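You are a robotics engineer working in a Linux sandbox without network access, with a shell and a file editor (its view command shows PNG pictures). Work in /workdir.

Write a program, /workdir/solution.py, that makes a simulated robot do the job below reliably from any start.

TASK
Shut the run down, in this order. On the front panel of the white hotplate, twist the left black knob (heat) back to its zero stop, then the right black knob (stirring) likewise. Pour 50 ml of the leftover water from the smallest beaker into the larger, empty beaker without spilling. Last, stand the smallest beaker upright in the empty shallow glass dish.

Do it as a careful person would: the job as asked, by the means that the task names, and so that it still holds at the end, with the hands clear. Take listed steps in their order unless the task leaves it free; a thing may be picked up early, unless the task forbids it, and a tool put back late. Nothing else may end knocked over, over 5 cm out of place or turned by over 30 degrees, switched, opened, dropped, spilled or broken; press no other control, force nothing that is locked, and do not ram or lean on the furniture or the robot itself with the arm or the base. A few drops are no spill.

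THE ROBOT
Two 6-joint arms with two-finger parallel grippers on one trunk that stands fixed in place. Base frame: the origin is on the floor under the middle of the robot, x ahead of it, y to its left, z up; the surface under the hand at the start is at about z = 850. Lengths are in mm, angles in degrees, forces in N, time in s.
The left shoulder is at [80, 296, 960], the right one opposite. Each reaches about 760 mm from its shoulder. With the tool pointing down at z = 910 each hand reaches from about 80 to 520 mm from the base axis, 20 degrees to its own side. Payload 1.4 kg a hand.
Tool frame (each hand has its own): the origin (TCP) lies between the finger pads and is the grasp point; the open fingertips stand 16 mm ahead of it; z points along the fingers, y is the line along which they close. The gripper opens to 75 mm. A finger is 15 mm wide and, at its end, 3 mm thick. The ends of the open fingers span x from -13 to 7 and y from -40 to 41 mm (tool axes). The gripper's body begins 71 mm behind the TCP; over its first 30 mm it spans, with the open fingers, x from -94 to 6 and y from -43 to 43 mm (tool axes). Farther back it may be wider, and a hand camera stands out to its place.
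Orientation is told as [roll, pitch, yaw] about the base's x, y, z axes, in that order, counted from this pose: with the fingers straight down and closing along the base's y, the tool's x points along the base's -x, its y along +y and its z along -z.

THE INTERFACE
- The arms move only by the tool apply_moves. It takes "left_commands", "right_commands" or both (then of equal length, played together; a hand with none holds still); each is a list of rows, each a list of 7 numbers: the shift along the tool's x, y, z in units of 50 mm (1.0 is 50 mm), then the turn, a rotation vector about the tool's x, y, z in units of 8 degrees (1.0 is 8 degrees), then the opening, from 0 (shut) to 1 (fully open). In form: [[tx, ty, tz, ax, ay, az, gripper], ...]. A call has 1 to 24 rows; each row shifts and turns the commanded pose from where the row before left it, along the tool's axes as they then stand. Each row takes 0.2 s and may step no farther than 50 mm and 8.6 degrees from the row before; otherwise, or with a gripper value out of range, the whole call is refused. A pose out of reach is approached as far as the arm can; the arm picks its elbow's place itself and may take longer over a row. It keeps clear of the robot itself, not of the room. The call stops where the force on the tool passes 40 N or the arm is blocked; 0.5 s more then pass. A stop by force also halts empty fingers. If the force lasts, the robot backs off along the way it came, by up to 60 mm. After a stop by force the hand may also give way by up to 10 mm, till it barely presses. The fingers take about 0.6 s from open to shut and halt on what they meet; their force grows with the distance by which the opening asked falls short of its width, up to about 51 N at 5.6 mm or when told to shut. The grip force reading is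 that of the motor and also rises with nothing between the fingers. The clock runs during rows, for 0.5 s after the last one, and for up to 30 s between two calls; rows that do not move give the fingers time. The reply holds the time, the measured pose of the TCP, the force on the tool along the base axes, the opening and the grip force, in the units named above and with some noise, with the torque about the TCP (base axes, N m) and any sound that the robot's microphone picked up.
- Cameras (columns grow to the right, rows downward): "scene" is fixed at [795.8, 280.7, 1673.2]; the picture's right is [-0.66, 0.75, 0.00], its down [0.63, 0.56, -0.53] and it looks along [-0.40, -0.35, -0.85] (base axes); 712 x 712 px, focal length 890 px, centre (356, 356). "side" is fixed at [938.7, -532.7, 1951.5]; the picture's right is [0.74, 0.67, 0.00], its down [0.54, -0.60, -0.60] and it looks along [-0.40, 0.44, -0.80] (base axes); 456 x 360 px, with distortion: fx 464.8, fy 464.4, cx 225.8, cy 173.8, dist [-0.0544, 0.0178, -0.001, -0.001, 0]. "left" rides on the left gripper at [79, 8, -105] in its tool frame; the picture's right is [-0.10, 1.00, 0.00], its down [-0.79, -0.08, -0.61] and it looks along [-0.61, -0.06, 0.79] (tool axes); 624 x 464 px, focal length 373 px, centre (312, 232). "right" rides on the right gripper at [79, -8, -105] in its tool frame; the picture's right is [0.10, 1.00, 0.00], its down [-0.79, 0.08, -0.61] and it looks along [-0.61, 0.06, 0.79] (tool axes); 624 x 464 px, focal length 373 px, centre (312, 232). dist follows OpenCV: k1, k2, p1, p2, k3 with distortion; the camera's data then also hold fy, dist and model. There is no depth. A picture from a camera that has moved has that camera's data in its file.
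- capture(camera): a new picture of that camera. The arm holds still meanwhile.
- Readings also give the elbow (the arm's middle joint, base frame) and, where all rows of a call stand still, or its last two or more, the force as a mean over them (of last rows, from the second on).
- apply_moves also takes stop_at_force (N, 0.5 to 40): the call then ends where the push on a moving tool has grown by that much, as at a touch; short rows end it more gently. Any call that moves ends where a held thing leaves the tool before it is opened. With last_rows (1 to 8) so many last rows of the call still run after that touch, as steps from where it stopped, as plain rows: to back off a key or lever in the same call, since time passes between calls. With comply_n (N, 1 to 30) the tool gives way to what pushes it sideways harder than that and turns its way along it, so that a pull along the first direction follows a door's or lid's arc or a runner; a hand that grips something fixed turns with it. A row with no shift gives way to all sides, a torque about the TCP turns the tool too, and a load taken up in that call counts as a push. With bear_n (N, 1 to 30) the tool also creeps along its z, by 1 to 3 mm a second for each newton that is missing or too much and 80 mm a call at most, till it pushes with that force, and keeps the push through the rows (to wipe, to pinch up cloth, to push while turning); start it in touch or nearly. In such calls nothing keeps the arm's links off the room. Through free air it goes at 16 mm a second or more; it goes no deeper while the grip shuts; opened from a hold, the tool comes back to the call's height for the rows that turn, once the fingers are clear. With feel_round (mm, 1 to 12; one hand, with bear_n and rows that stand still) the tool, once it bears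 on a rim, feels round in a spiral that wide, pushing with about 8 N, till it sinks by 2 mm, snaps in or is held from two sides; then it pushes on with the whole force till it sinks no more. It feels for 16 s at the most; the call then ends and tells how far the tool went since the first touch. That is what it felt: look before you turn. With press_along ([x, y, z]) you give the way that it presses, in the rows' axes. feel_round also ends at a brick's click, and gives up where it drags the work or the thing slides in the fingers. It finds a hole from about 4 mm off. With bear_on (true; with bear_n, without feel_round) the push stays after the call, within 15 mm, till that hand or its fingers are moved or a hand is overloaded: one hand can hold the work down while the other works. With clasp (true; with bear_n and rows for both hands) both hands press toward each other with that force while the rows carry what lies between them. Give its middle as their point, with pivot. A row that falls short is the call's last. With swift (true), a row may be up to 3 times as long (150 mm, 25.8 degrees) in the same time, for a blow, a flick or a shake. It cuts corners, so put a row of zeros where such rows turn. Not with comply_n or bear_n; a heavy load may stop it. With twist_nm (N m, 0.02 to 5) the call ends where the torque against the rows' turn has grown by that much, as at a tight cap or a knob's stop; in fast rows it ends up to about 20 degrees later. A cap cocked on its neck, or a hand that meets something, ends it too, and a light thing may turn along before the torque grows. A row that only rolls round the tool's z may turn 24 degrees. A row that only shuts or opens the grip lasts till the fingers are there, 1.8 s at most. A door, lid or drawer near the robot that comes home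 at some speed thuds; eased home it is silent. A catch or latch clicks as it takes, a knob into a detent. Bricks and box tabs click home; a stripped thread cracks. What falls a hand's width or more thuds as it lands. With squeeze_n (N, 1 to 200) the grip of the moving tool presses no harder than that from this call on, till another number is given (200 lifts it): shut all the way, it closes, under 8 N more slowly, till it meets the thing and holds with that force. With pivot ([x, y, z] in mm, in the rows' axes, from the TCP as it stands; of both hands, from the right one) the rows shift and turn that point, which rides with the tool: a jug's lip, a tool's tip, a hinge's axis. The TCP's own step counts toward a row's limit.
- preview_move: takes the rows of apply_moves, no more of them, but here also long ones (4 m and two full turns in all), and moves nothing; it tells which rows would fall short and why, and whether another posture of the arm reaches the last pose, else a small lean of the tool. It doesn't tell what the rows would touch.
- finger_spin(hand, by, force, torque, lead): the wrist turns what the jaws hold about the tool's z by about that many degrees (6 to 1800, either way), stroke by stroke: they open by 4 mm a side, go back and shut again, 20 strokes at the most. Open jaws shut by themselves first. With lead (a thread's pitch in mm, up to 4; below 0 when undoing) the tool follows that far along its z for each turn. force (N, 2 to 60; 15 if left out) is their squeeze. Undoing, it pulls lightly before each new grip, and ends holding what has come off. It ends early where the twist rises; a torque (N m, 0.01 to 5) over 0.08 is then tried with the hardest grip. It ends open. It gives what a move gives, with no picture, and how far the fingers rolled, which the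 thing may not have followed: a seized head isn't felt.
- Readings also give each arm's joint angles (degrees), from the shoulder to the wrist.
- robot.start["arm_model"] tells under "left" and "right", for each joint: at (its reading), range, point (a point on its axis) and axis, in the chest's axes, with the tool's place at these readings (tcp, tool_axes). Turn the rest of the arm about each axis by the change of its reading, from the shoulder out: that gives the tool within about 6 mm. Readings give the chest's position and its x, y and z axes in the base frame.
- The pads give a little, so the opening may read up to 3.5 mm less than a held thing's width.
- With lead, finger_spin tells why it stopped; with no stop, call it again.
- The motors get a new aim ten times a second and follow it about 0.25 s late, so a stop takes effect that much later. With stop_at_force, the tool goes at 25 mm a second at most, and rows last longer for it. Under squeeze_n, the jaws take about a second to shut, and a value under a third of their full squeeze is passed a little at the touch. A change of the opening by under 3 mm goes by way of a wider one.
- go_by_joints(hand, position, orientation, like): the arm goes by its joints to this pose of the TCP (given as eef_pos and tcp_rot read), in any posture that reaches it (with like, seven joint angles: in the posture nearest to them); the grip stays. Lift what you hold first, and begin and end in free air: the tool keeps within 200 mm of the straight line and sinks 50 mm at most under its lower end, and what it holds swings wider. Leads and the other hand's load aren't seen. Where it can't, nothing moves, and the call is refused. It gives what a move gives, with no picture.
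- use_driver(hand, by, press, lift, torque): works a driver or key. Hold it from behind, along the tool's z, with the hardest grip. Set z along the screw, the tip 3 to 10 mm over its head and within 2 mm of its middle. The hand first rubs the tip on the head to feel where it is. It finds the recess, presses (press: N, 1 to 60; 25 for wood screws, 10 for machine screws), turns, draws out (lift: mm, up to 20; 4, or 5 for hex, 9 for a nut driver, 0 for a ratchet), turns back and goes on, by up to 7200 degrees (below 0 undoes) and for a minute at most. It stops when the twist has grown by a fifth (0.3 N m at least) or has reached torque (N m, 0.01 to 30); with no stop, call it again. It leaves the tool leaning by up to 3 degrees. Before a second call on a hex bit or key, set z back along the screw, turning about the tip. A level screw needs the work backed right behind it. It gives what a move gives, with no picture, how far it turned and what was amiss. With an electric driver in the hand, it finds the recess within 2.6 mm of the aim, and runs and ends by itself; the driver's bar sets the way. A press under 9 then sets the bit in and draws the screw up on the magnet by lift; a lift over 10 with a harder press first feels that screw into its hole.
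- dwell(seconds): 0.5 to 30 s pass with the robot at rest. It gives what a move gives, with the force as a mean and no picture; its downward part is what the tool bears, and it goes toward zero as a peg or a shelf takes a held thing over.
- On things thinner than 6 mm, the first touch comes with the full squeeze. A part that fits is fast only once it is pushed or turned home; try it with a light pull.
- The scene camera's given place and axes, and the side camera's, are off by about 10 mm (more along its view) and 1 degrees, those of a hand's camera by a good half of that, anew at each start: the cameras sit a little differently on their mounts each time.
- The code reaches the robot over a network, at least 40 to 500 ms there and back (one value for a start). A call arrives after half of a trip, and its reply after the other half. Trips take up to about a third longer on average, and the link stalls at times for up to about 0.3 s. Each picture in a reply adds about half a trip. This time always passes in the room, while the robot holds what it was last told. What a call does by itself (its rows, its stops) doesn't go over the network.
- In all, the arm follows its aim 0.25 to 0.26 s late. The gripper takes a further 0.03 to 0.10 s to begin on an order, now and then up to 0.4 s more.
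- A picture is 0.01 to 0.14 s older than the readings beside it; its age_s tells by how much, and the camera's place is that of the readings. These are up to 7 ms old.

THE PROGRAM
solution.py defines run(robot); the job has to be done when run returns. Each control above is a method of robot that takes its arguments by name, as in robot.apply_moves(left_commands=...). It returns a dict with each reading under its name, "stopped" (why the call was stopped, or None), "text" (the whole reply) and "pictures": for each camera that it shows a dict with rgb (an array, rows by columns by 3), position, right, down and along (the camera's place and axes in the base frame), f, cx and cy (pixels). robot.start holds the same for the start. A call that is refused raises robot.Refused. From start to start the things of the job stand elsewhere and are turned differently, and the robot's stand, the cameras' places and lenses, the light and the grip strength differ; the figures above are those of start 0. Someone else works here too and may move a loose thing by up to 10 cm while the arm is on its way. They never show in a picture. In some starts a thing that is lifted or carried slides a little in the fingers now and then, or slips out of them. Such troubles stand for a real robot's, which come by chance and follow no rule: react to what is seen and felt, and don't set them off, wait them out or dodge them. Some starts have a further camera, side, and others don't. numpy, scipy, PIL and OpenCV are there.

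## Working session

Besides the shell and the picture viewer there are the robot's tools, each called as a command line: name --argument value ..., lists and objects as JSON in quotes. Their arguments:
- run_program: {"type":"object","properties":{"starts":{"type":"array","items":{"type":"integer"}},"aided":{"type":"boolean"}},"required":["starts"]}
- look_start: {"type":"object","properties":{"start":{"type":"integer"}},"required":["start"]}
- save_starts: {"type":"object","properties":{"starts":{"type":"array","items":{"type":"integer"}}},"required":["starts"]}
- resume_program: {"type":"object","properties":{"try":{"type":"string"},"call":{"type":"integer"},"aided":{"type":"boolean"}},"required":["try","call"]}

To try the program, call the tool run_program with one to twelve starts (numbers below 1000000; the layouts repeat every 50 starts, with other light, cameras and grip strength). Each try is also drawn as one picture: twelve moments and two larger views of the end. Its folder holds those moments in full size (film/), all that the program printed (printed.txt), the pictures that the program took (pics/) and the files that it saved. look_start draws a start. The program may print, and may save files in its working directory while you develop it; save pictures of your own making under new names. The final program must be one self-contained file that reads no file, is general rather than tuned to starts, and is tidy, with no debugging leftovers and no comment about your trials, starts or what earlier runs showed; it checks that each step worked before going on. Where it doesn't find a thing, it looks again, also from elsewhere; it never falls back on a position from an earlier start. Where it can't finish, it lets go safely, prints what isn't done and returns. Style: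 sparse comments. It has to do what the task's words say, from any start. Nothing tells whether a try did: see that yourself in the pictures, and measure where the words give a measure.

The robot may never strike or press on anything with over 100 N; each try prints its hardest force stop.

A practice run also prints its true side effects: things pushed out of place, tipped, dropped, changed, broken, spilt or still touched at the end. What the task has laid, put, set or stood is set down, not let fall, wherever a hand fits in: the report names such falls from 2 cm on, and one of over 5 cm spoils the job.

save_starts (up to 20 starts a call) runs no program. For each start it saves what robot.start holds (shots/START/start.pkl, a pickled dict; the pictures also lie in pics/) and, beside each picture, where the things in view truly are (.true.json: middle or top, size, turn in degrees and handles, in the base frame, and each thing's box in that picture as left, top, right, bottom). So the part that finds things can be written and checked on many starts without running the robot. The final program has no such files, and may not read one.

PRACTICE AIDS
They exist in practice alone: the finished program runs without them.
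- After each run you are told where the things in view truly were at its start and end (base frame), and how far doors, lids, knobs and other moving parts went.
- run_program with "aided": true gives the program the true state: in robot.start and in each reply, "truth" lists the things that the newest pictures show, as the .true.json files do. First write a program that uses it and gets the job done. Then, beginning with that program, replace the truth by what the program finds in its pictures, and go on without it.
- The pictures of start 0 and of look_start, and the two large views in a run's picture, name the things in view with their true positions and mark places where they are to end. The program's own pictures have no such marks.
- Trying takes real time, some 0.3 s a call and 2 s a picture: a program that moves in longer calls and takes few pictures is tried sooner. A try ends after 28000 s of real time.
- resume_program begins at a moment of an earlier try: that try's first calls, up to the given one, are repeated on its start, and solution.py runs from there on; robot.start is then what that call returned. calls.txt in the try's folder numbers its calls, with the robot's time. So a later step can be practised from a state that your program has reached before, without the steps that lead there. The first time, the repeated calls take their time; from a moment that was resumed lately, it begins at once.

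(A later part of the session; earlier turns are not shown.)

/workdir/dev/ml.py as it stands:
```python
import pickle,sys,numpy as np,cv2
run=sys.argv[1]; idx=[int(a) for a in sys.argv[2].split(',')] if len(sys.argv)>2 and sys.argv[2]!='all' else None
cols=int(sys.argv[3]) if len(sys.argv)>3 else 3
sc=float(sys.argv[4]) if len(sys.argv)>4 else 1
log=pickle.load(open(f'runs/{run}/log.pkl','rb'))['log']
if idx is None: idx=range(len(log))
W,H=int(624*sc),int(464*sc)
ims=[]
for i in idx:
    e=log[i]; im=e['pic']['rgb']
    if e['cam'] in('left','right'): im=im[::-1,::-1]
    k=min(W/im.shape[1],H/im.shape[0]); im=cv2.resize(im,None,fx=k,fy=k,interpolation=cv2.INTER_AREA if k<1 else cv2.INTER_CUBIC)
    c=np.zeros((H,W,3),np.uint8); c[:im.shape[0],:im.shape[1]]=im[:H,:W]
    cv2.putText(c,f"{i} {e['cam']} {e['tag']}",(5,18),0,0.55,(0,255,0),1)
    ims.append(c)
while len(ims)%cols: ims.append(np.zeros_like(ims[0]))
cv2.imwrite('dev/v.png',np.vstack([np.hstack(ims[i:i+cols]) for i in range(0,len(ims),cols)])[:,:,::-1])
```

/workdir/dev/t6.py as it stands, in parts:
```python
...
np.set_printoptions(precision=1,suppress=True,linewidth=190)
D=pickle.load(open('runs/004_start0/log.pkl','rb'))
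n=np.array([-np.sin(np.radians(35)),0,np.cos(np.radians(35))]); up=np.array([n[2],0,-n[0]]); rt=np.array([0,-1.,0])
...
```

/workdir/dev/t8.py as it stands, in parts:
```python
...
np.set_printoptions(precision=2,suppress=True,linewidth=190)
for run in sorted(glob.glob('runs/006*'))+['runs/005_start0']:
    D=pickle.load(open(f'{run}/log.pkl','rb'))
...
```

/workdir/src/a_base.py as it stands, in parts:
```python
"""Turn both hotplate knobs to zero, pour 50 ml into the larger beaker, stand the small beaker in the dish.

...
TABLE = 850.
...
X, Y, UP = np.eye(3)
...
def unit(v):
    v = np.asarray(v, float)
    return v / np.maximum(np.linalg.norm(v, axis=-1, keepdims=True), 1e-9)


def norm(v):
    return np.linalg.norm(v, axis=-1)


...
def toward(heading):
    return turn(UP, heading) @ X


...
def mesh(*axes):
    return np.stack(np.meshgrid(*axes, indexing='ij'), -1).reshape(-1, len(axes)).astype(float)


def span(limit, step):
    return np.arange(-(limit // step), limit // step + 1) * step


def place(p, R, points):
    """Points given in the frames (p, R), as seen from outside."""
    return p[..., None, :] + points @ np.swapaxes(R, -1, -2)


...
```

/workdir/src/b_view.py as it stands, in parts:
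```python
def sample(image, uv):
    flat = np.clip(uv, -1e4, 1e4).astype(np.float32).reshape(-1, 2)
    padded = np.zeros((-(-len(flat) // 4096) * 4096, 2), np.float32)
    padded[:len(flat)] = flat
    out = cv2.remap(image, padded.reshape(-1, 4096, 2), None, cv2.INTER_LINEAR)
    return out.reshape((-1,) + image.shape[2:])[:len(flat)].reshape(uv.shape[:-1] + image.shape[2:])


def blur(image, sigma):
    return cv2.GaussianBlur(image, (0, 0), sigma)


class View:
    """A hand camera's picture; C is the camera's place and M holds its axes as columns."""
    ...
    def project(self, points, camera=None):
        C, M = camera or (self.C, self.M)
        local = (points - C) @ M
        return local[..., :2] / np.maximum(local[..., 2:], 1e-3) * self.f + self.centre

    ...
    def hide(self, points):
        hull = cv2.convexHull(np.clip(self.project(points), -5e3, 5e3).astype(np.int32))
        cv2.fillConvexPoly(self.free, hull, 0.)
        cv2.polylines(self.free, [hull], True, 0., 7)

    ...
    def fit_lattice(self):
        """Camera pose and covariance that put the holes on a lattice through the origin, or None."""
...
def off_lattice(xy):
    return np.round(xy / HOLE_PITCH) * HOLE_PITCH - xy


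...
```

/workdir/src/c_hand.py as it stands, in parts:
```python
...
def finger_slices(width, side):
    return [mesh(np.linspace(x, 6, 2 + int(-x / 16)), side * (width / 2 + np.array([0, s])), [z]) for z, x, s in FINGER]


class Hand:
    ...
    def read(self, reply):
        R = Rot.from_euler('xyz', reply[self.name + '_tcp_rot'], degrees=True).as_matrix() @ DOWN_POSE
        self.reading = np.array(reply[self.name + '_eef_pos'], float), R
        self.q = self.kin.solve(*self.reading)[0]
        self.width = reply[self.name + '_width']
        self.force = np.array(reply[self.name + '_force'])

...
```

```bash
cd /workdir; cut -c1-200 runs/007_start50/printed.txt | head -40; python dev/ml.py 007_start58 0,1,2,4,5,6,7,8,9,10,11 3 0.95
```

```text
  c1 t1.9 left rows 6 p [385.6 222.8 983.8] qerr [0.04, -0.31, 0.05, -0.36, 0.02, 0.04] bias [0. 0. 0. 0. 0. 0.] F [-5.9  2.5 -3.8] w 75.1 []
  c2 t5.0 left rows 12 p [ 330.6  222.7 1063.1] qerr [0.3, 0.09, 0.4, -0.05, 0.36, 0.06] bias [ 0.  -0.2  0.  -0.3  0.   0. ] F [2.8 0.2 3.4] w 75.1 []
  c4 t6.8 left rows 3 p [ 330.4  222.9 1062.7] qerr [0.21, 0.15, 0.29, -0.02, 0.17, 0.07] bias [ 0.3 -0.2  0.4 -0.3  0.3  0.1] F [1.8 0.1 1.7] w 30.3 []
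  c6 t8.7 left rows 3 p [ 330.2  222.8 1062.2] qerr [0.11, 0.3, 0.05, 0.16, 0.06, 0.08] bias [ 0.3 -0.2  0.4 -0.3  0.3  0.1] F [2.  0.4 2.8] w 74.8 []
left True 0.890625 [ 1.   0.6 -2.1] [ 0.1  0.1 -0.3]
  c7 t11.1 right rows 6 p [ 393.  -302.7  981.4] qerr [-0.07, 0.07, -0.98, 0.61, -0.0, 0.03] bias [0. 0. 0. 0. 0. 0.] F [-3.4  1.2 -2.8] w 75.1 []
  c8 t14.2 right rows 12 p [ 330.  -300.5 1063.8] qerr [0.4, 0.05, 0.62, -0.34, 0.5, 0.1] bias [-0.1  0.1 -0.8  0.5 -0.   0. ] F [0.9 1.5 3.4] w 75.1 []
  c10 t16.2 right rows 3 p [ 329.8 -300.5 1063.9] qerr [0.34, 0.1, 0.62, -0.38, 0.42, 0.18] bias [ 0.3  0.1 -0.3  0.2  0.4  0.1] F [ 0.8 -1.6  1.6] w 30.3 []
  c12 t18.2 right rows 3 p [ 329.8 -300.5 1063.9] qerr [0.27, 0.12, 0.61, -0.37, 0.33, 0.25] bias [ 0.3  0.1 -0.3  0.2  0.4  0.1] F [ 0.7 -0.6  0.6] w 74.8 []
right True 0.9635416666666666 [-1.9 -0.6  1.3] [ 0.2  0.5 -0. ]
margin 21.552849297755444
  c13 t20.7 left rows 7 p [ 329.6  209.1 1059.1] qerr [-0.3, 0.13, -0.35, 0.28, -0.13, 0.18] bias [ 0.3 -0.2  0.4 -0.3  0.3  0.1] F [-1.8  0.9 -3.7] w 74.8 []
  [4] c14 look left survey sure True score 175 jump [ 5.6  1.4 -2.4] [ 0.7 -2.  -0.5] tcp [ 337.   210.1 1060.9]
margin 18.02058842999189
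  c15 t23.2 left rows 7 p [ 340.6   80.1 1059.8] qerr [-0.06, -0.33, 0.38, -0.32, -0.37, -0.38] bias [ 0.  -0.1  0.1 -0.1  0.2  0.2] F [-3.7  3.6 -4.9] w 74.8 []
  [5] c16 look left survey sure True score 188 jump [-0.7 -0.6 -0.7] [0.2 0.  0.2] tcp [ 340.    80.  1058.9]
margin 13.75127688118144
  c17 t25.6 left rows 6 p [ 428.4  150.9 1030. ] qerr [0.01, 0.67, -0.94, 0.45, -0.03, 0.14] bias [-0.  -0.3  0.4 -0.4 -0.1 -0.1] F [-6.4  1.3 -4.2] w 74.8 []
  [6] c18 look left survey sure True score 188 jump [-0.  -1.   0.8] [-0.  -0.  -0.1] tcp [ 428.4  149.6 1031. ]
margin 8.51972204434945
  c19 t28.1 left rows 7 p [ 421.7   20.1 1031.1] qerr [0.13, -0.93, 1.85, -1.04, -0.05, -0.14] bias [-0.   0.2 -0.4  0.  -0.1  0. ] F [-5.1  5.  -5.4] w 74.8 []
  [7] c20 look left survey sure True score 187 jump [ 1.   0.5 -1.2] [0.2 0.  0.3] tcp [ 422.9   21.2 1029.7]
left error [ 0.2  0.1 -0.1 -1.5  1.4 -0.8  0.3  0.1 -1.5] {'origin': array([20.3, 14.8])}
  c21 t31.6 left rows 12 p [ 330.5  219.8 1060. ] qerr [-0.48, 0.11, -0.36, 0.68, -0.01, 0.02] bias [ 0.1 -0.5  1.1 -0.8 -0.2 -0.1] F [ 2.3 -0.8  3.1] w 74.8 []
margin 22.092125120780338
  c22 t33.7 right rows 7 p [ 330.  -271.1 1059.9] qerr [0.17, -0.34, 0.35, -0.41, 0.0, 0.42] bias [ 0.3  0.1 -0.3  0.2  0.4  0.1] F [-5.  -2.4 -6.3] w 74.8 []
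  [8] c23 look right survey sure True score 245 jump [ 3.8  3.5 -2. ] [ 1.5 -4.   0.3] tcp [ 337.3 -265.8 1066.7]
margin 17.979680720842993
  c24 t36.4 right rows 8 p [ 348.3  -98.6 1059.5] qerr [-0.45, 0.43, -0.68, 0.48, -0.32, -0.33] bias [ 0.4 -0.2 -0.  -0.1  0.4  0.4] F [-4.3 -6.  -5.6] w 74.8 []
  [9] c25 look right survey sure True score 199 jump [ 0.5  1.  -1.4] [-0.4  0.3 -0.1] tcp [ 348.5  -98.1 1057.3]
margin 13.57876743216704
  c26 t39.2 right rows 8 p [ 440.  -219.  1030.5] qerr [-0.2, -0.09, 0.24, -0.15, -0.18, -0.21] bias [ 0.   0.2 -0.6  0.3  0.2  0.2] F [-8.6 -0.6 -5.6] w 74.8 []
  [10] c27 look right survey sure True score 211 jump [-0.1 -0.2  0.5] [ 0.2 -0.1  0.2] tcp [ 440.  -218.6 1031.4]
margin 10.17289188022987
  c28 t41.7 right rows 7 p [ 440.   -79.  1030.6] qerr [-0.1, -0.25, 0.54, -0.31, -0.08, -0.37] bias [-0.1  0.1 -0.4  0.1  0.  -0. ] F [-5.7 -3.1 -4.1] w 74.8 []
  [11] c29 look right survey sure True score 198 jump [ 0.4 -0.6 -0.7] [-0.2  0.1 -0.1] tcp [ 440.5  -80.  1029.6]
right error [-0.5  0.  -0.2 -3.6 -1.1 -0.2 -8.   2.5 -0.7] {'origin': array([20.3, 14.8])}
  c30 t45.2 right rows 12 p [ 329.9 -302.  1060.2] qerr [0.61, 0.27, -0.29, 0.32, 0.49, 0.54] bias [-0.2 -0.1  0.1 -0.1 -0.1 -0.3] F [2.8 0.8 2.2] w 74.8 []
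```

View /workdir/dev/v.png

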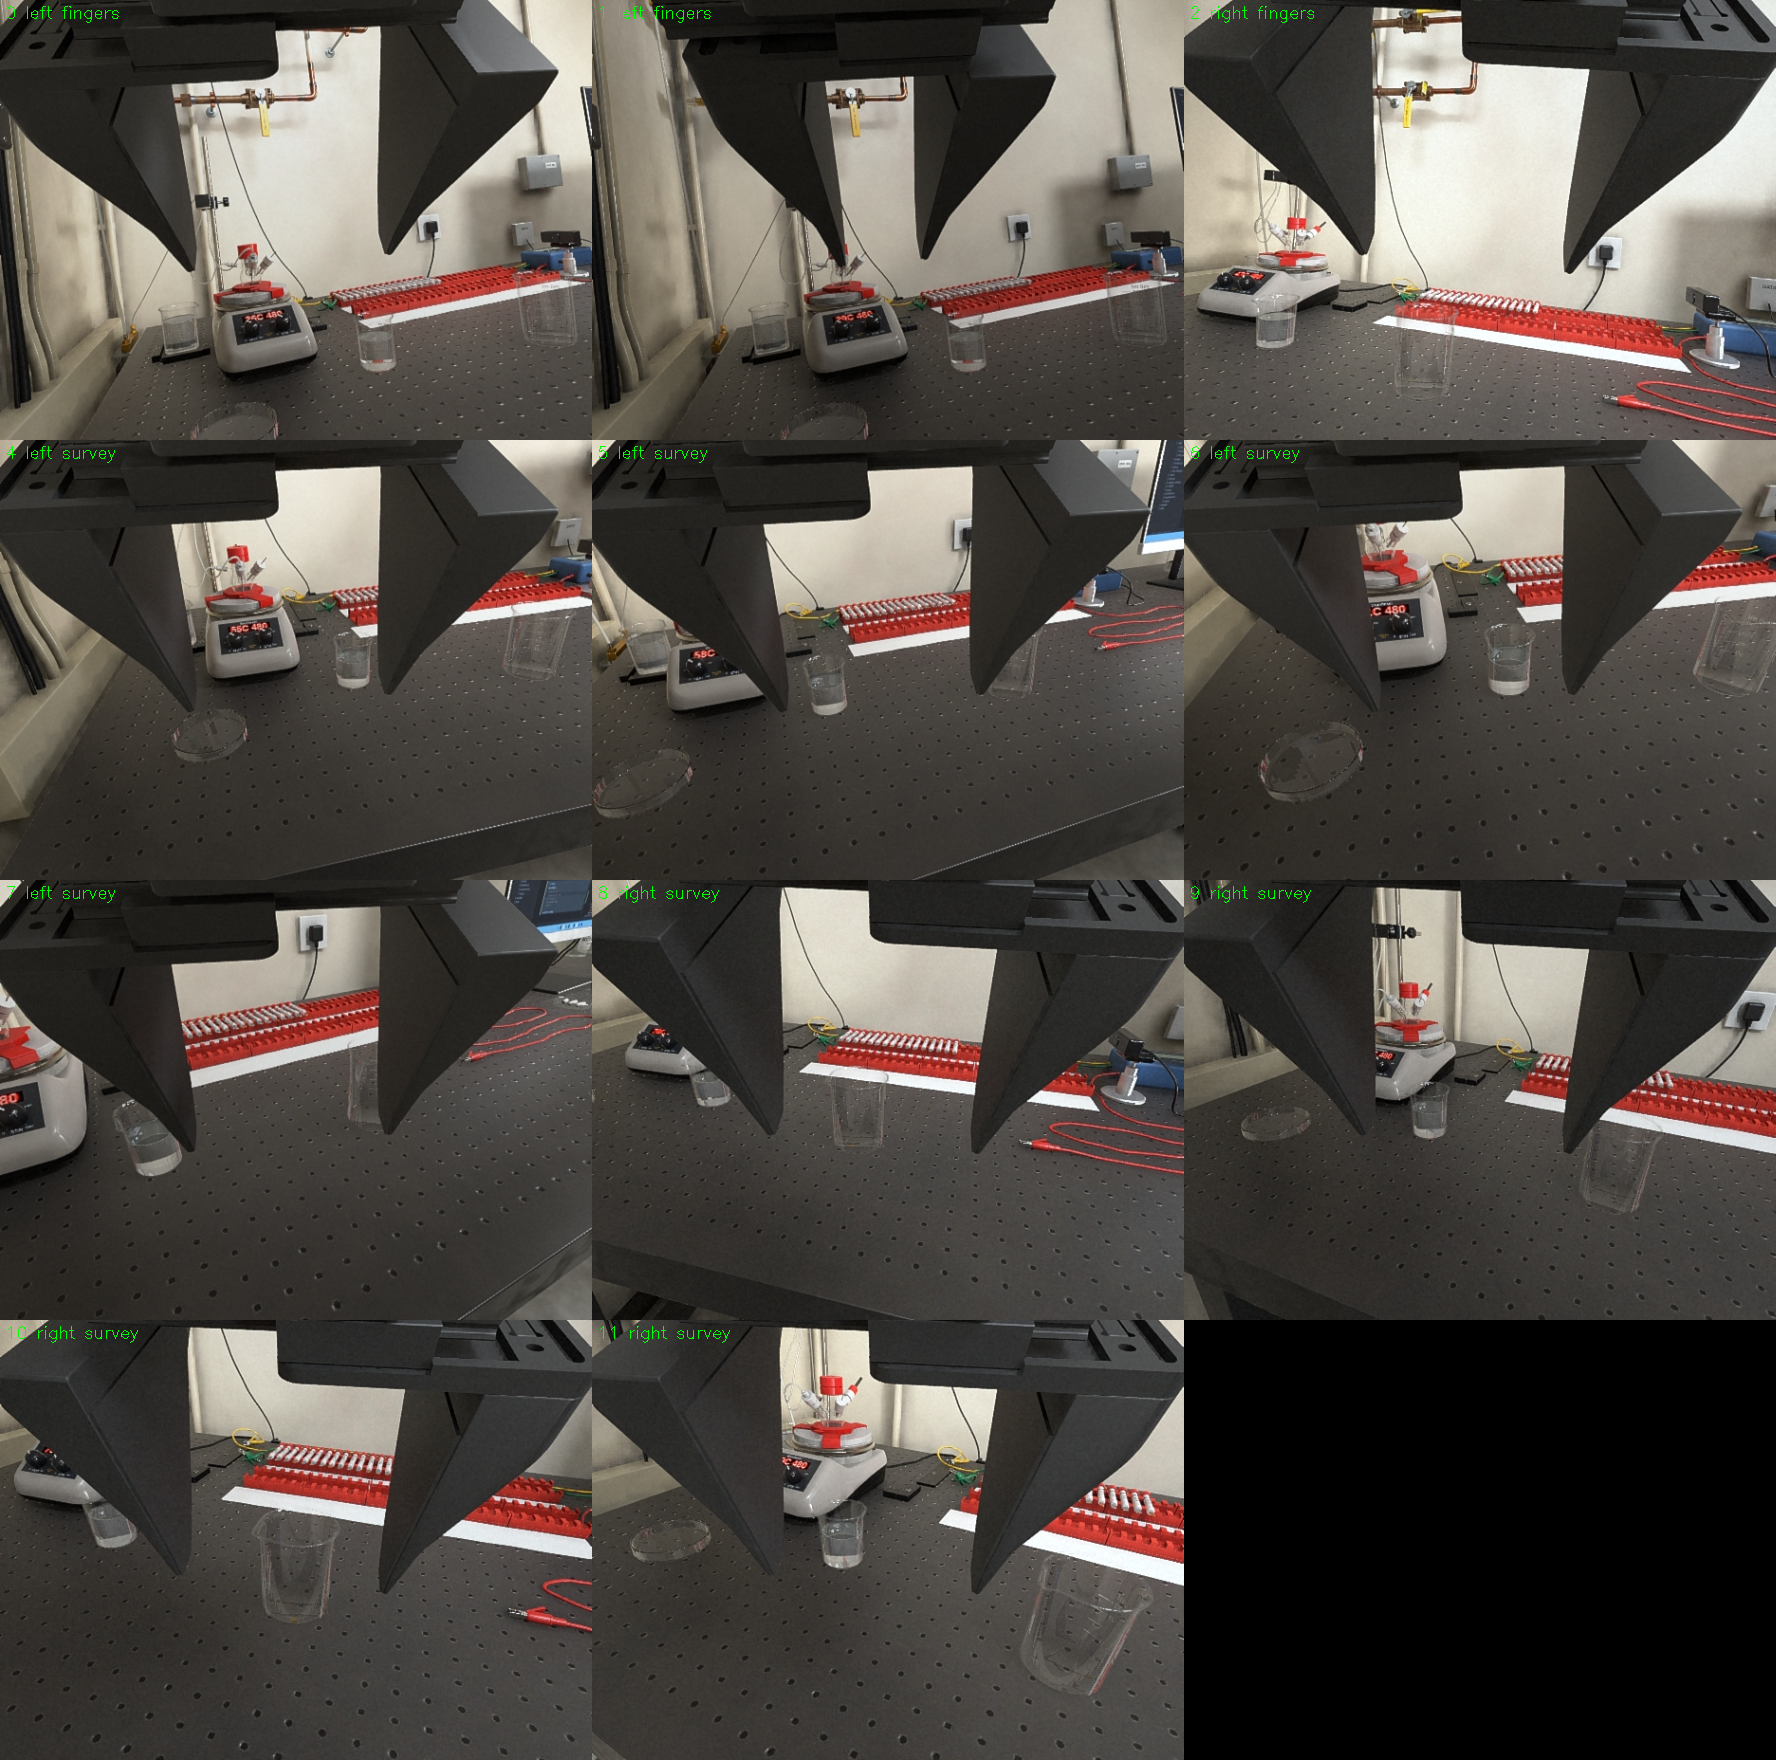

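```bash
cd /workdir; cat > dev/off.py <<'E'
import pickle,glob,sys,time,os
for f in sorted(glob.glob('/workdir/src/*.py')): exec(open(f).read())
np.set_printoptions(precision=1,suppress=True,linewidth=200)
def load(run):
    run=glob.glob(f'/workdir/runs/*{run}*')[-1] if not os.path.isdir(run) else run
    return pickle.load(open(run+'/log.pkl','rb'))
def mkview(e):
    v=View(e['pic']); v.C,v.M,v.tool=e['C'],e['M'],e['tool']; v.width=e['width']; v.sure=e['sure']
    v.free=np.unpackbits(e['free'])[:v.gray.size].reshape(v.gray.shape).astype(np.float32); v.cam=e['cam']; v.mount=e['mount']
    return v
NAMES={'small':'small beaker','large':'medium beaker','dish':'petri dish'}
def show(ims,cols=3,path='/workdir/dev/v.png'):
    H=max(i.shape[0] for i in ims); W=max(i.shape[1] for i in ims); out=[]
    for im in ims:
        if im.ndim==2: im=np.dstack([im]*3)
        c=np.zeros((H,W,3),np.uint8); c[:im.shape[0],:im.shape[1]]=np.clip(im,0,255); out.append(c)
    while len(out)%cols: out.append(np.zeros_like(out[0]))
    cv2.imwrite(path,np.vstack([np.hstack(out[i:i+cols]) for i in range(0,len(out),cols)])[:,:,::-1])
def crop(v,P,size=420,gamma=1.5,marks=(),pad=1.25):
    uv=v.project(np.array(P).reshape(-1,3)); c=(uv.min(0)+uv.max(0))/2; r=max((uv.max(0)-uv.min(0)).max()/2*pad,10); k=size/2/r
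    A=np.array([[-k,0,size/2+k*c[0]],[0,-k,size/2+k*c[1]]])
    im=cv2.warpAffine(v.rgb,A,(size,size),flags=cv2.INTER_CUBIC); im=(255*(im/255.)**(1/gamma)).astype(np.uint8)
    for Q,col in marks:
        for u in v.project(np.array(Q).reshape(-1,3)): cv2.circle(im,tuple(np.round((A@np.r_[u,1])*16).astype(int)),14,col,-1,cv2.LINE_AA,4)
    return im
E
cat > src/d_sight.py <<'E'


class Glass:
    """A round vessel: its outer radius, its rim's radius and its height."""

    def __init__(self, name, radius, rim, height):
        self.name, self.radius, self.rim, self.height = name, radius, rim, height

    def outline(self, foot, axes, eye, count=40):
        """Points on the rim, the base and the two sides as seen from the eye, and their tangents."""
        angle = np.arange(count) * 2 * np.pi / count
        ring, tangent = (np.c_[np.cos(a), np.sin(a), 0 * a] for a in (angle, angle + np.pi / 2))
        P = [np.broadcast_to(ring * r + UP * z, foot.shape[:-1] + ring.shape)
             for r, z in ((self.rim - 0.8, self.height - 0.8), (self.radius - 0.8, 1))]
        T = [tangent, tangent]
        local = ((eye - foot)[..., None, :] @ axes) * [1, 1, 0]
        share = np.minimum(self.radius / norm(local), 0.99)[..., None]
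        heights = np.linspace(0.08, 0.9, int(count * self.height / self.radius / 4))[:, None] * UP * self.height
        for side in (1, -1):
            out = unit(local) * share + side * np.cross(UP, unit(local)) * np.sqrt(1 - share ** 2)
            P.append(out * (self.radius - 0.6) + heights)
            T.append(UP + 0 * heights)
        return place(foot, axes, np.concatenate(P, -2)), np.concatenate(T) @ np.swapaxes(axes, -1, -2)


SMALL = Glass('small beaker', 25., 27., 71.)
LARGE = Glass('larger beaker', 34., 36., 96.)
DISH = Glass('dish', 44., 44., 14.)


def edge_field(view, sigma):
    """Direction of the edges as a doubled angle, of length 1 where they stand out of the grain; and where it is known."""
    if sigma not in view.fields:
        smooth = blur(np.sqrt(view.gray + 4), 0.8)
        gx, gy = cv2.Scharr(smooth, -1, 1, 0), cv2.Scharr(smooth, -1, 0, 1)
        xx, xy, yy = (blur(a, sigma) for a in (gx * gx, gx * gy, gy * gy))
        grain = np.percentile((xx + yy)[view.free > 0], 25)
        view.fields[sigma] = np.dstack([np.dstack([yy - xx, -2 * xy]) / (xx + yy + GRAIN * grain)[..., None] * view.free[..., None], view.free])
    return view.fields[sigma]

GRAIN = 4

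def agreement(view, P, T, sigma):
    """How well the picture's edges run along the tangents T at the points P, and whether these are in view."""
    uv = view.project(P)
    u, v = np.moveaxis(unit(view.project(P + T) - uv), -1, 0)
    field = sample(edge_field(view, sigma), uv)
    return field[..., 0] * (u * u - v * v) + field[..., 1] * 2 * u * v, field[..., 2]


def glass_score(views, glass, spots, sigma=1.2):
    """Mean agreement with the glass standing at each of the spots, and the number of whole views behind it."""
    feet = np.c_[spots, np.full(len(spots), TABLE)]
    total, seen = np.zeros((2, len(feet)))
    for view in views:
        uv = view.project(feet + UP * glass.height / 2)
        near = np.flatnonzero((abs(uv - view.centre) < view.centre + 60).all(1))
        for part in np.array_split(near, len(near) // 3000 + 1):
            fit, known = agreement(view, *glass.outline(feet[part], np.eye(3), view.C), sigma)
            total[part] += fit.mean(1)
            seen[part] += known.mean(1)
    return total / (seen + 0.25), seen
E
cat > dev/g1.py <<'E'
exec(open('dev/off.py').read())
GL={'small':SMALL,'large':LARGE,'dish':DISH}
ims=[]
for run in sys.argv[1:]:
    D=load(run)
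    vs=[(i,mkview(e)) for i,e in enumerate(D['log']) if 'C' in e]
    T=D['log'][-1]['truth']
    xs,ys=np.arange(330,760,3.),np.arange(-390,380,3.)
    G=mesh(xs,ys)
    for k,g in GL.items():
        t=np.array(T[NAMES[k]]['centre'][:2]); far=norm(G-t)>20
        tot=0;sn=0; line=''
        for i,v in vs:
            t0=time.time(); s,seen=glass_score([v],g,G,1.5); tot=tot+s*(seen+.25); sn=sn+seen
            b=np.argmax(np.where(far,-1,s)); line+=f' [{i}] {s[b]:.2f}/{s[far].max():.2f} v{seen[b]:.1f}'
        s=tot/(sn+.25); b=np.argmax(np.where(far,-1,s))
        print(run,k,G[b]-t,f'{s[b]:.2f}/{s[far].max():.2f}',line,round(time.time()-t0,2))
        ims.append(cv2.resize(np.clip(s.reshape(len(xs),-1)[::-1,::-1]*500,0,255),None,fx=2,fy=2))
show(ims)
E
python dev/g1.py 007_start50 007_start58
```

```text
007_start50 small [9. 2.] 0.55/0.28  [4] 0.37/0.26 v0.5 [5] 0.41/0.34 v1.0 [6] 0.41/0.31 v0.4 [7] 0.45/0.38 v0.8 [8] 0.47/0.30 v1.0 [9] 0.47/0.33 v1.0 [10] 0.46/0.35 v1.0 [11] 0.45/0.33 v0.9 0.68
007_start50 large [8. 3.] 0.47/0.23  [4] 0.00/0.25 v0.0 [5] 0.33/0.33 v1.0 [6] 0.00/0.32 v0.0 [7] 0.29/0.33 v0.9 [8] 0.43/0.32 v1.0 [9] 0.42/0.29 v0.8 [10] 0.51/0.27 v1.0 [11] 0.03/0.25 v0.2 0.78
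007_start50 dish [8. 2.] 0.48/0.26  [4] 0.37/0.32 v1.0 [5] 0.31/0.39 v1.0 [6] 0.38/0.31 v1.0 [7] 0.40/0.26 v1.0 [8] 0.45/0.31 v1.0 [9] 0.40/0.37 v1.0 [10] 0.42/0.27 v1.0 [11] 0.42/0.31 v1.0 0.38
007_start58 small [-2.  1.] 0.51/0.29  [4] 0.42/0.30 v1.0 [5] 0.44/0.29 v1.0 [6] 0.47/0.31 v1.0 [7] 0.39/0.33 v0.6 [8] 0.36/0.30 v0.6 [9] 0.43/0.29 v1.0 [10] 0.37/0.28 v0.6 [11] 0.42/0.28 v1.0 0.69
007_start58 large [-4.  1.] 0.48/0.18  [4] 0.45/0.33 v1.0 [5] 0.34/0.33 v0.4 [6] 0.38/0.38 v0.8 [7] 0.33/0.29 v0.5 [8] 0.35/0.26 v1.0 [9] 0.36/0.28 v0.8 [10] 0.42/0.28 v1.0 [11] 0.41/0.26 v1.0 0.54
007_start58 dish [-3.  0.] 0.47/0.29  [4] 0.40/0.30 v1.0 [5] 0.39/0.29 v1.0 [6] 0.44/0.33 v1.0 [7] 0.00/0.33 v0.0 [8] 0.15/0.28 v0.1 [9] 0.35/0.26 v1.0 [10] 0.00/0.29 v0.0 [11] 0.39/0.31 v1.0 0.33
```

View /workdir/dev/v.png

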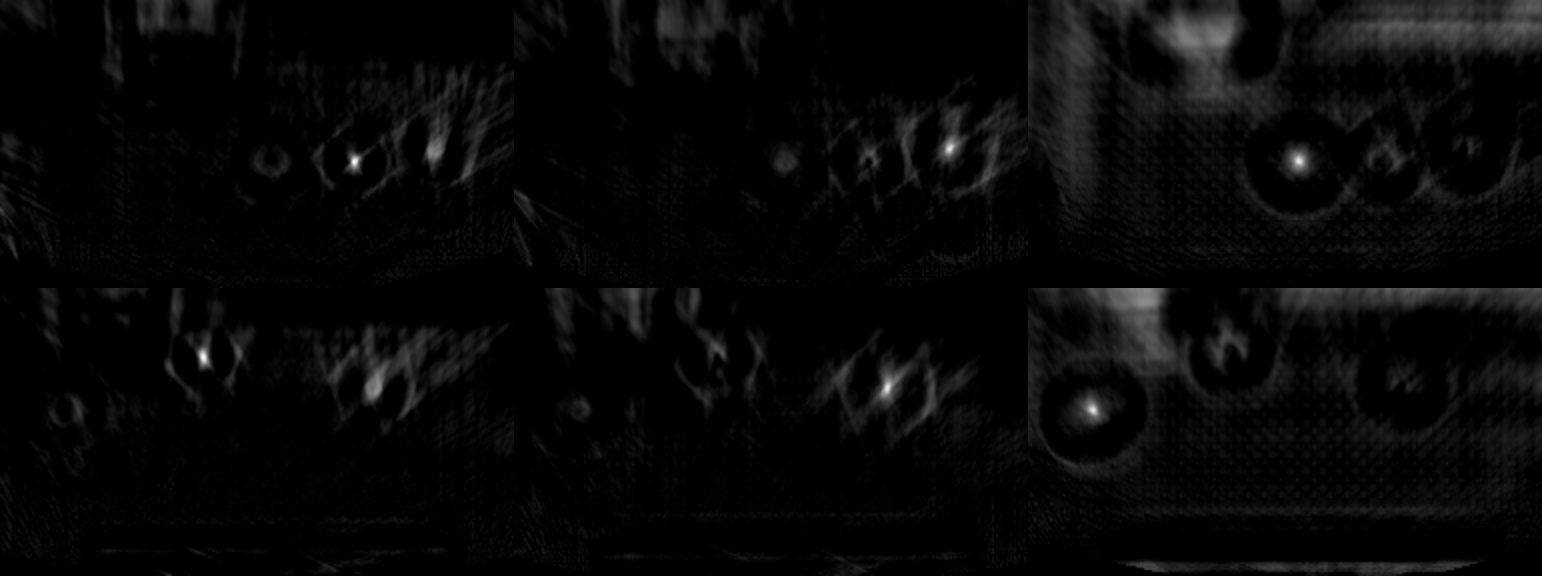

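```bash
cd /workdir; cat > dev/g2.py <<'E'
exec(open('dev/off.py').read())
def view(run,i):
    e=load(run)['log'][i]; v=View(e['pic'])
    for side in (1,-1):
        sl=finger_slices(e['width'],side)
        for a,b in zip(sl,sl[1:]): v.hide(place(e['p'],e['R'],np.r_[a,b]))
    f=v.fit_lattice(); print(run,i,v.lattice_score, None if f is None else (f[0]-v.C, np.sqrt(np.diag(f[2])[3:])))
    v.C,v.M=f[:2]; return v
ims=[]
for run,i,g,t in [('004_start0',17,SMALL,(510,-155)),('004_start0',18,SMALL,(510,-155)),('004_start0',19,SMALL,(510,-155)),('005_start0',29,SMALL,(510,-152)),('005_start0',31,LARGE,(529,-276)),('005_start0',32,LARGE,(529,-276))]:
    v=view(run,i)
    G=mesh(span(30,.5),span(30,.5))+t
    s,_=glass_score([v],g,G,1.0); c=np.r_[G[s.argmax()],TABLE]; print(c,s.max())
    P,_=g.outline(c,np.eye(3),v.C)
    ims.append(crop(v,P,600,marks=[(P,(0,255,0))],pad=1.1))
show(ims)
E
python dev/g2.py
```

```text
004_start0 17 52.601503238744435 (array([-30.5, -29.2,   0.7]), array([0.3, 0.5, 0.5]))
[ 493.  -184.5  850. ] 0.2730810784352476
004_start0 18 32.04157452672343 (array([-30.4,  -5. ,   1. ]), array([0.3, 0.4, 0.4]))
[ 480.  -165.5  850. ] 0.387366396447227
004_start0 19 21.064349438945225 (array([-30.6,  -6.3,   1.1]), array([0.3, 0.5, 0.5]))
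[ 480. -167.  850.] 0.40349918636743637
005_start0 29 27.252718480140665 (array([-30.2,  -7.5,   1.4]), array([0.3, 0.4, 0.4]))
[ 480.  -163.5  850. ] 0.36049067186296546
005_start0 31 39.19553273322059 (array([-28.2,  14.5,   0.2]), array([0.2, 0.3, 0.3]))
[ 499.5 -266.   850. ] 0.40602705401820566
005_start0 32 29.838033779891134 (array([ -4. , -11.2,  -0.2]), array([0.2, 0.3, 0.3]))
[ 521. -290.  850.] 0.4270172697527075
```

View /workdir/dev/v.png

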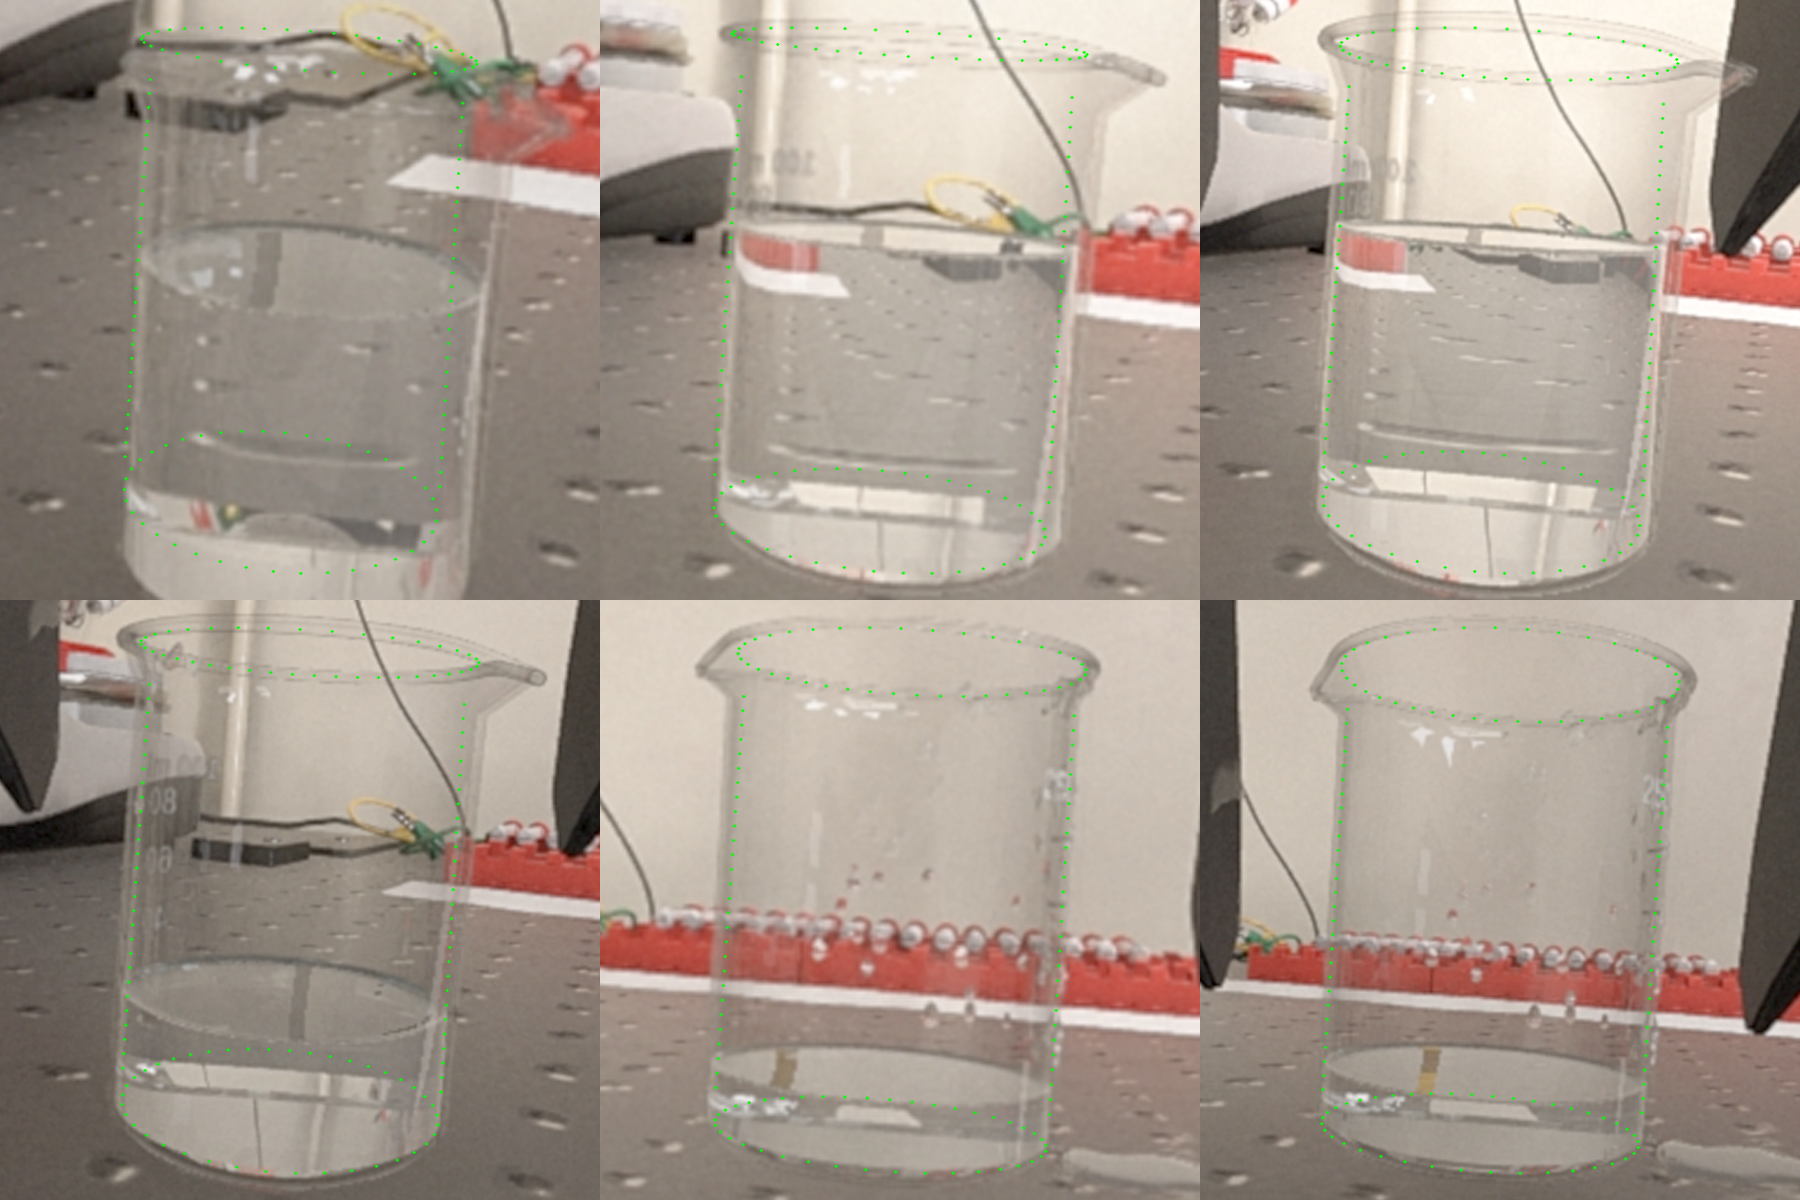

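```bash
cd /workdir; cat > dev/g2.py <<'E'
exec(open('dev/off.py').read())
def view(run,i):
    e=load(run)['log'][i]; v=View(e['pic'])
    for side in (1,-1):
        sl=finger_slices(e['width'],side)
        for a,b in zip(sl,sl[1:]): v.hide(place(e['p'],e['R'],np.r_[a,b]))
    f=v.fit_lattice(); d=f[0]-v.C; d[:2]+=off_lattice(d[:2]+[5,5]); 
    v.C,v.M=f[0]+np.r_[np.round((-(f[0]-v.C)[:2]-[5,5])/25)*25,0],f[1]; return v
def ring(c,r,z,a0=0,a1=360,n=60):
    a=np.linspace(a0,a1,n); return c+toward(a)*r+UP*z, toward(a+90)
ims=[]
SM=Glass('s',26,29,71); LG=Glass('l',35,38.5,96)
for run,i,g,t in [('004_start0',17,SM,(510,-155)),('004_start0',18,SM,(510,-155)),('004_start0',19,SM,(510,-155)),('005_start0',29,SM,(510,-152)),('005_start0',31,LG,(529,-276)),('005_start0',32,LG,(529,-276))]:
    v=view(run,i)
    G=mesh(span(25,.5),span(25,.5))+t
    s,_=glass_score([v],g,G,1.0); c=np.r_[G[s.argmax()],TABLE]; print(c,s.max())
    P,_=g.outline(c,np.eye(3),v.C)
    ims.append(crop(v,P,600,marks=[(P,(0,255,0))],pad=1.1))
show(ims)
E
python dev/g2.py
```

```text
[ 504.5 -166.5  850. ] 0.44225332647754534
[ 504.5 -167.   850. ] 0.42151035088947825
[ 505. -167.  850.] 0.47190694004335204
[ 506. -162.  850.] 0.350103369000252
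[ 530.  -290.5  850. ] 0.40917682663174615
[ 525.5 -290.   850. ] 0.41159773573369013
```

View /workdir/dev/v.png

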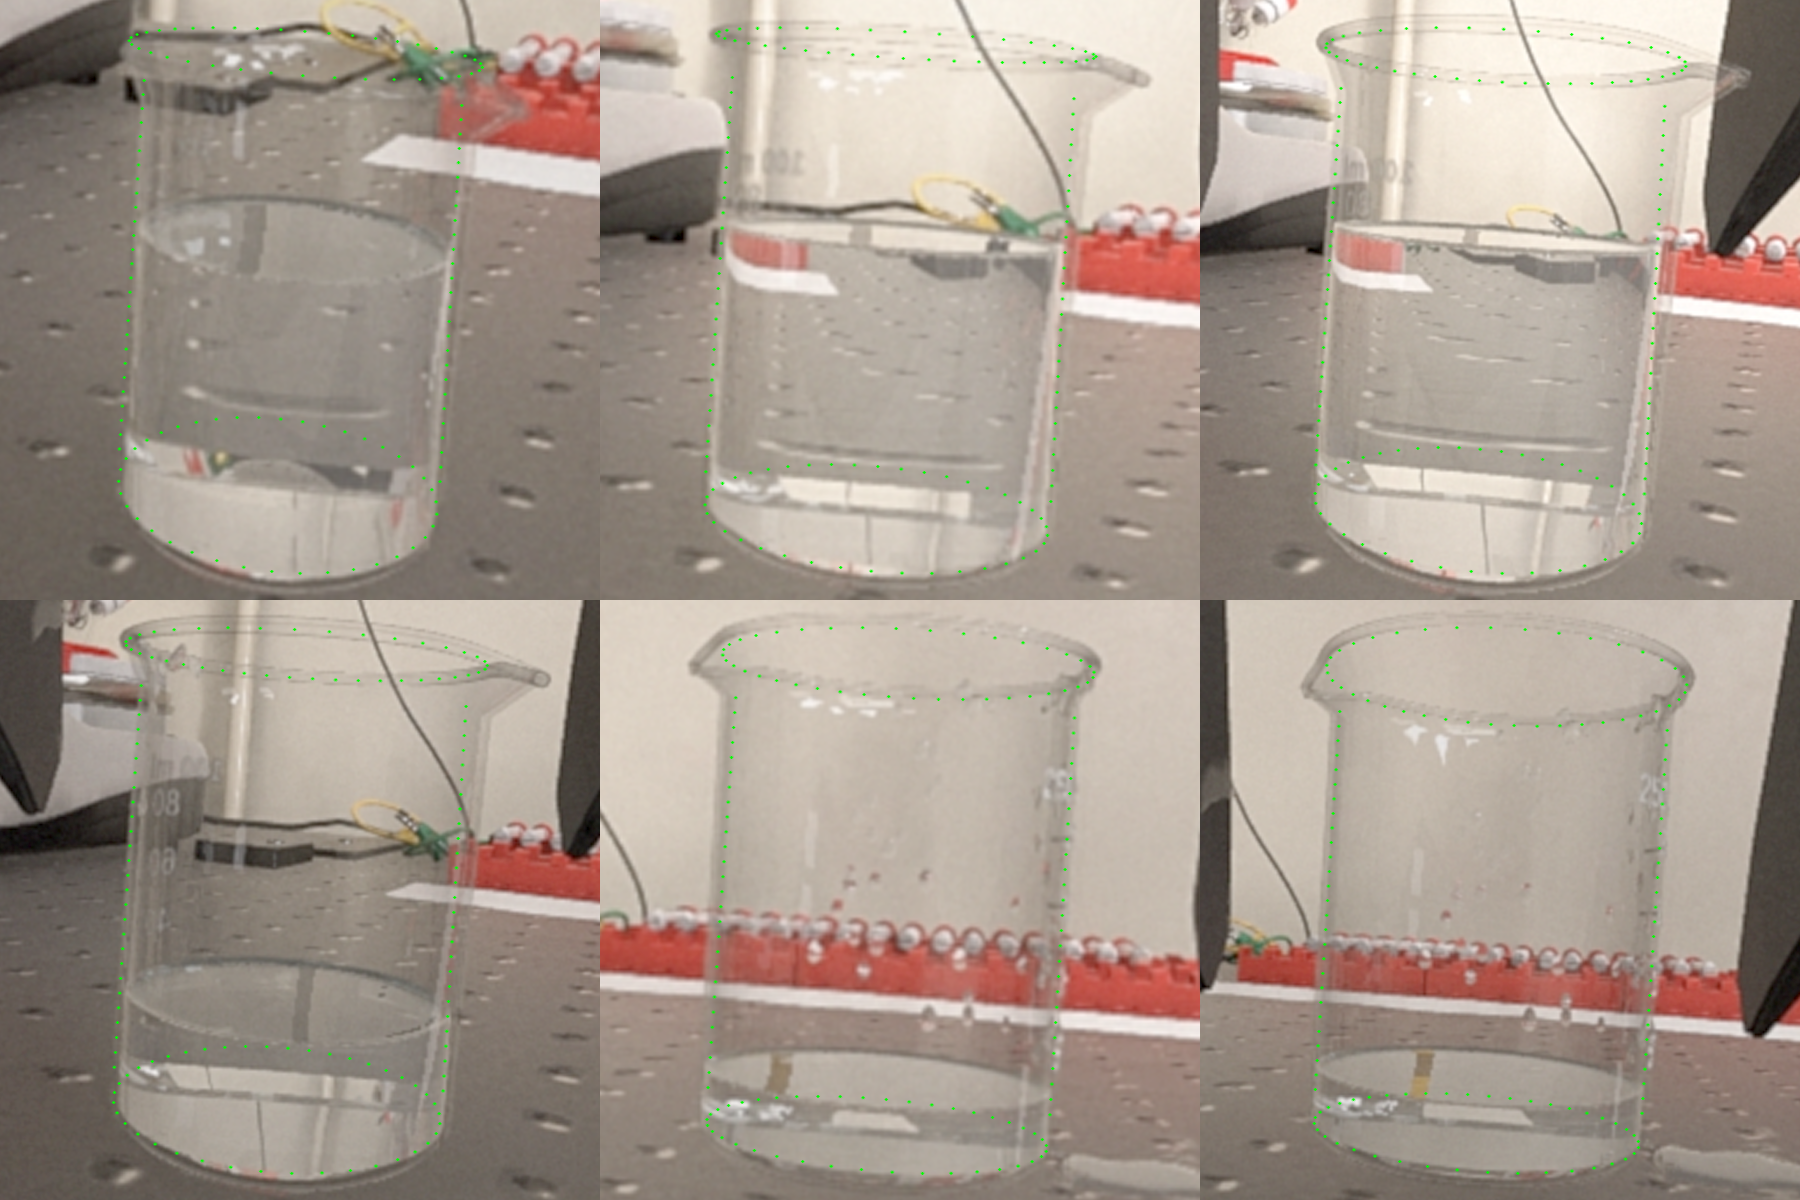

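```bash
cd /workdir; cat > dev/g3.py <<'E'
exec(open('dev/off.py').read())
def view(run,i):
    e=load(run)['log'][i]; v=View(e['pic'])
    for side in (1,-1):
        sl=finger_slices(e['width'],side)
        for a,b in zip(sl,sl[1:]): v.hide(place(e['p'],e['R'],np.r_[a,b]))
    f=v.fit_lattice()
    v.C,v.M=f[0]+np.r_[np.round((-(f[0]-v.C)[:2]-[8,10])/25)*25,0],f[1]; return v
D=load('007_start50'); vs=[mkview(e) for e in D['log'] if 'C' in e]
for v in vs: v.C=v.C-[20.3,14.8,0]
old={i:view('004_start0',i) for i in (1,2,3,11,12,16,17,18,19)}
for g,t in ((SMALL,(500,-167)),(LARGE,(518,-288)),(DISH,(500,-41))):
    G=mesh(span(14,.5),span(14,.5))+t
    print(g.name,'007',G[glass_score(vs,g,G,1.0)[0].argmax()])
    for i,v in old.items():
        s,seen=glass_score([v],g,G,1.0); print('  ',i,G[s.argmax()],round(s.max(),2),round(seen[s.argmax()],2),v.C)
E
python dev/g3.py
```

```text
small beaker 007 [ 498.  -167.5]
   1 [ 499.5 -164. ] 0.45 0.47 [ 304.5 -317.  1072.7]
   2 [ 498.  -167.5] 0.45 1.0 [ 322.9  204.8 1130. ]
   3 [ 498. -167.] 0.5 1.0 [ 339.3  145.4 1136.4]
   11 [ 499.5 -166.5] 0.5 1.0 [ 326.3 -263.3 1115.5]
   12 [ 495. -168.] 0.39 0.71 [ 343.6 -185.6 1123.2]
   16 [ 498.5 -167.5] 0.46 1.0 [ 292.3 -233.1 1039.5]
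   17 [ 498.5 -168.5] 0.45 1.0 [ 312.5 -228.5  945.3]
   18 [ 501.5 -167.5] 0.4 1.0 [ 326.  -225.1  907.2]
   19 [ 502. -168.] 0.48 0.88 [ 375.5 -209.8  900.5]Traceback (most recent call last):
  File "/workdir/dev/g3.py", line 14, in <module>
    print(g.name,'007',G[glass_score(vs,g,G,1.0)[0].argmax()])
                         ~~~~~~~~~~~^^^^^^^^^^^^
  File "<string>", line 59, in glass_score
  File "<string>", line 47, in agreement
  File "<string>", line 7, in sample
cv2.error: OpenCV(4.12.0) /io/opencv/modules/imgproc/src/imgwarp.cpp:1703: error: (-215:Assertion failed) !_map1.empty() in function 'remap'
```

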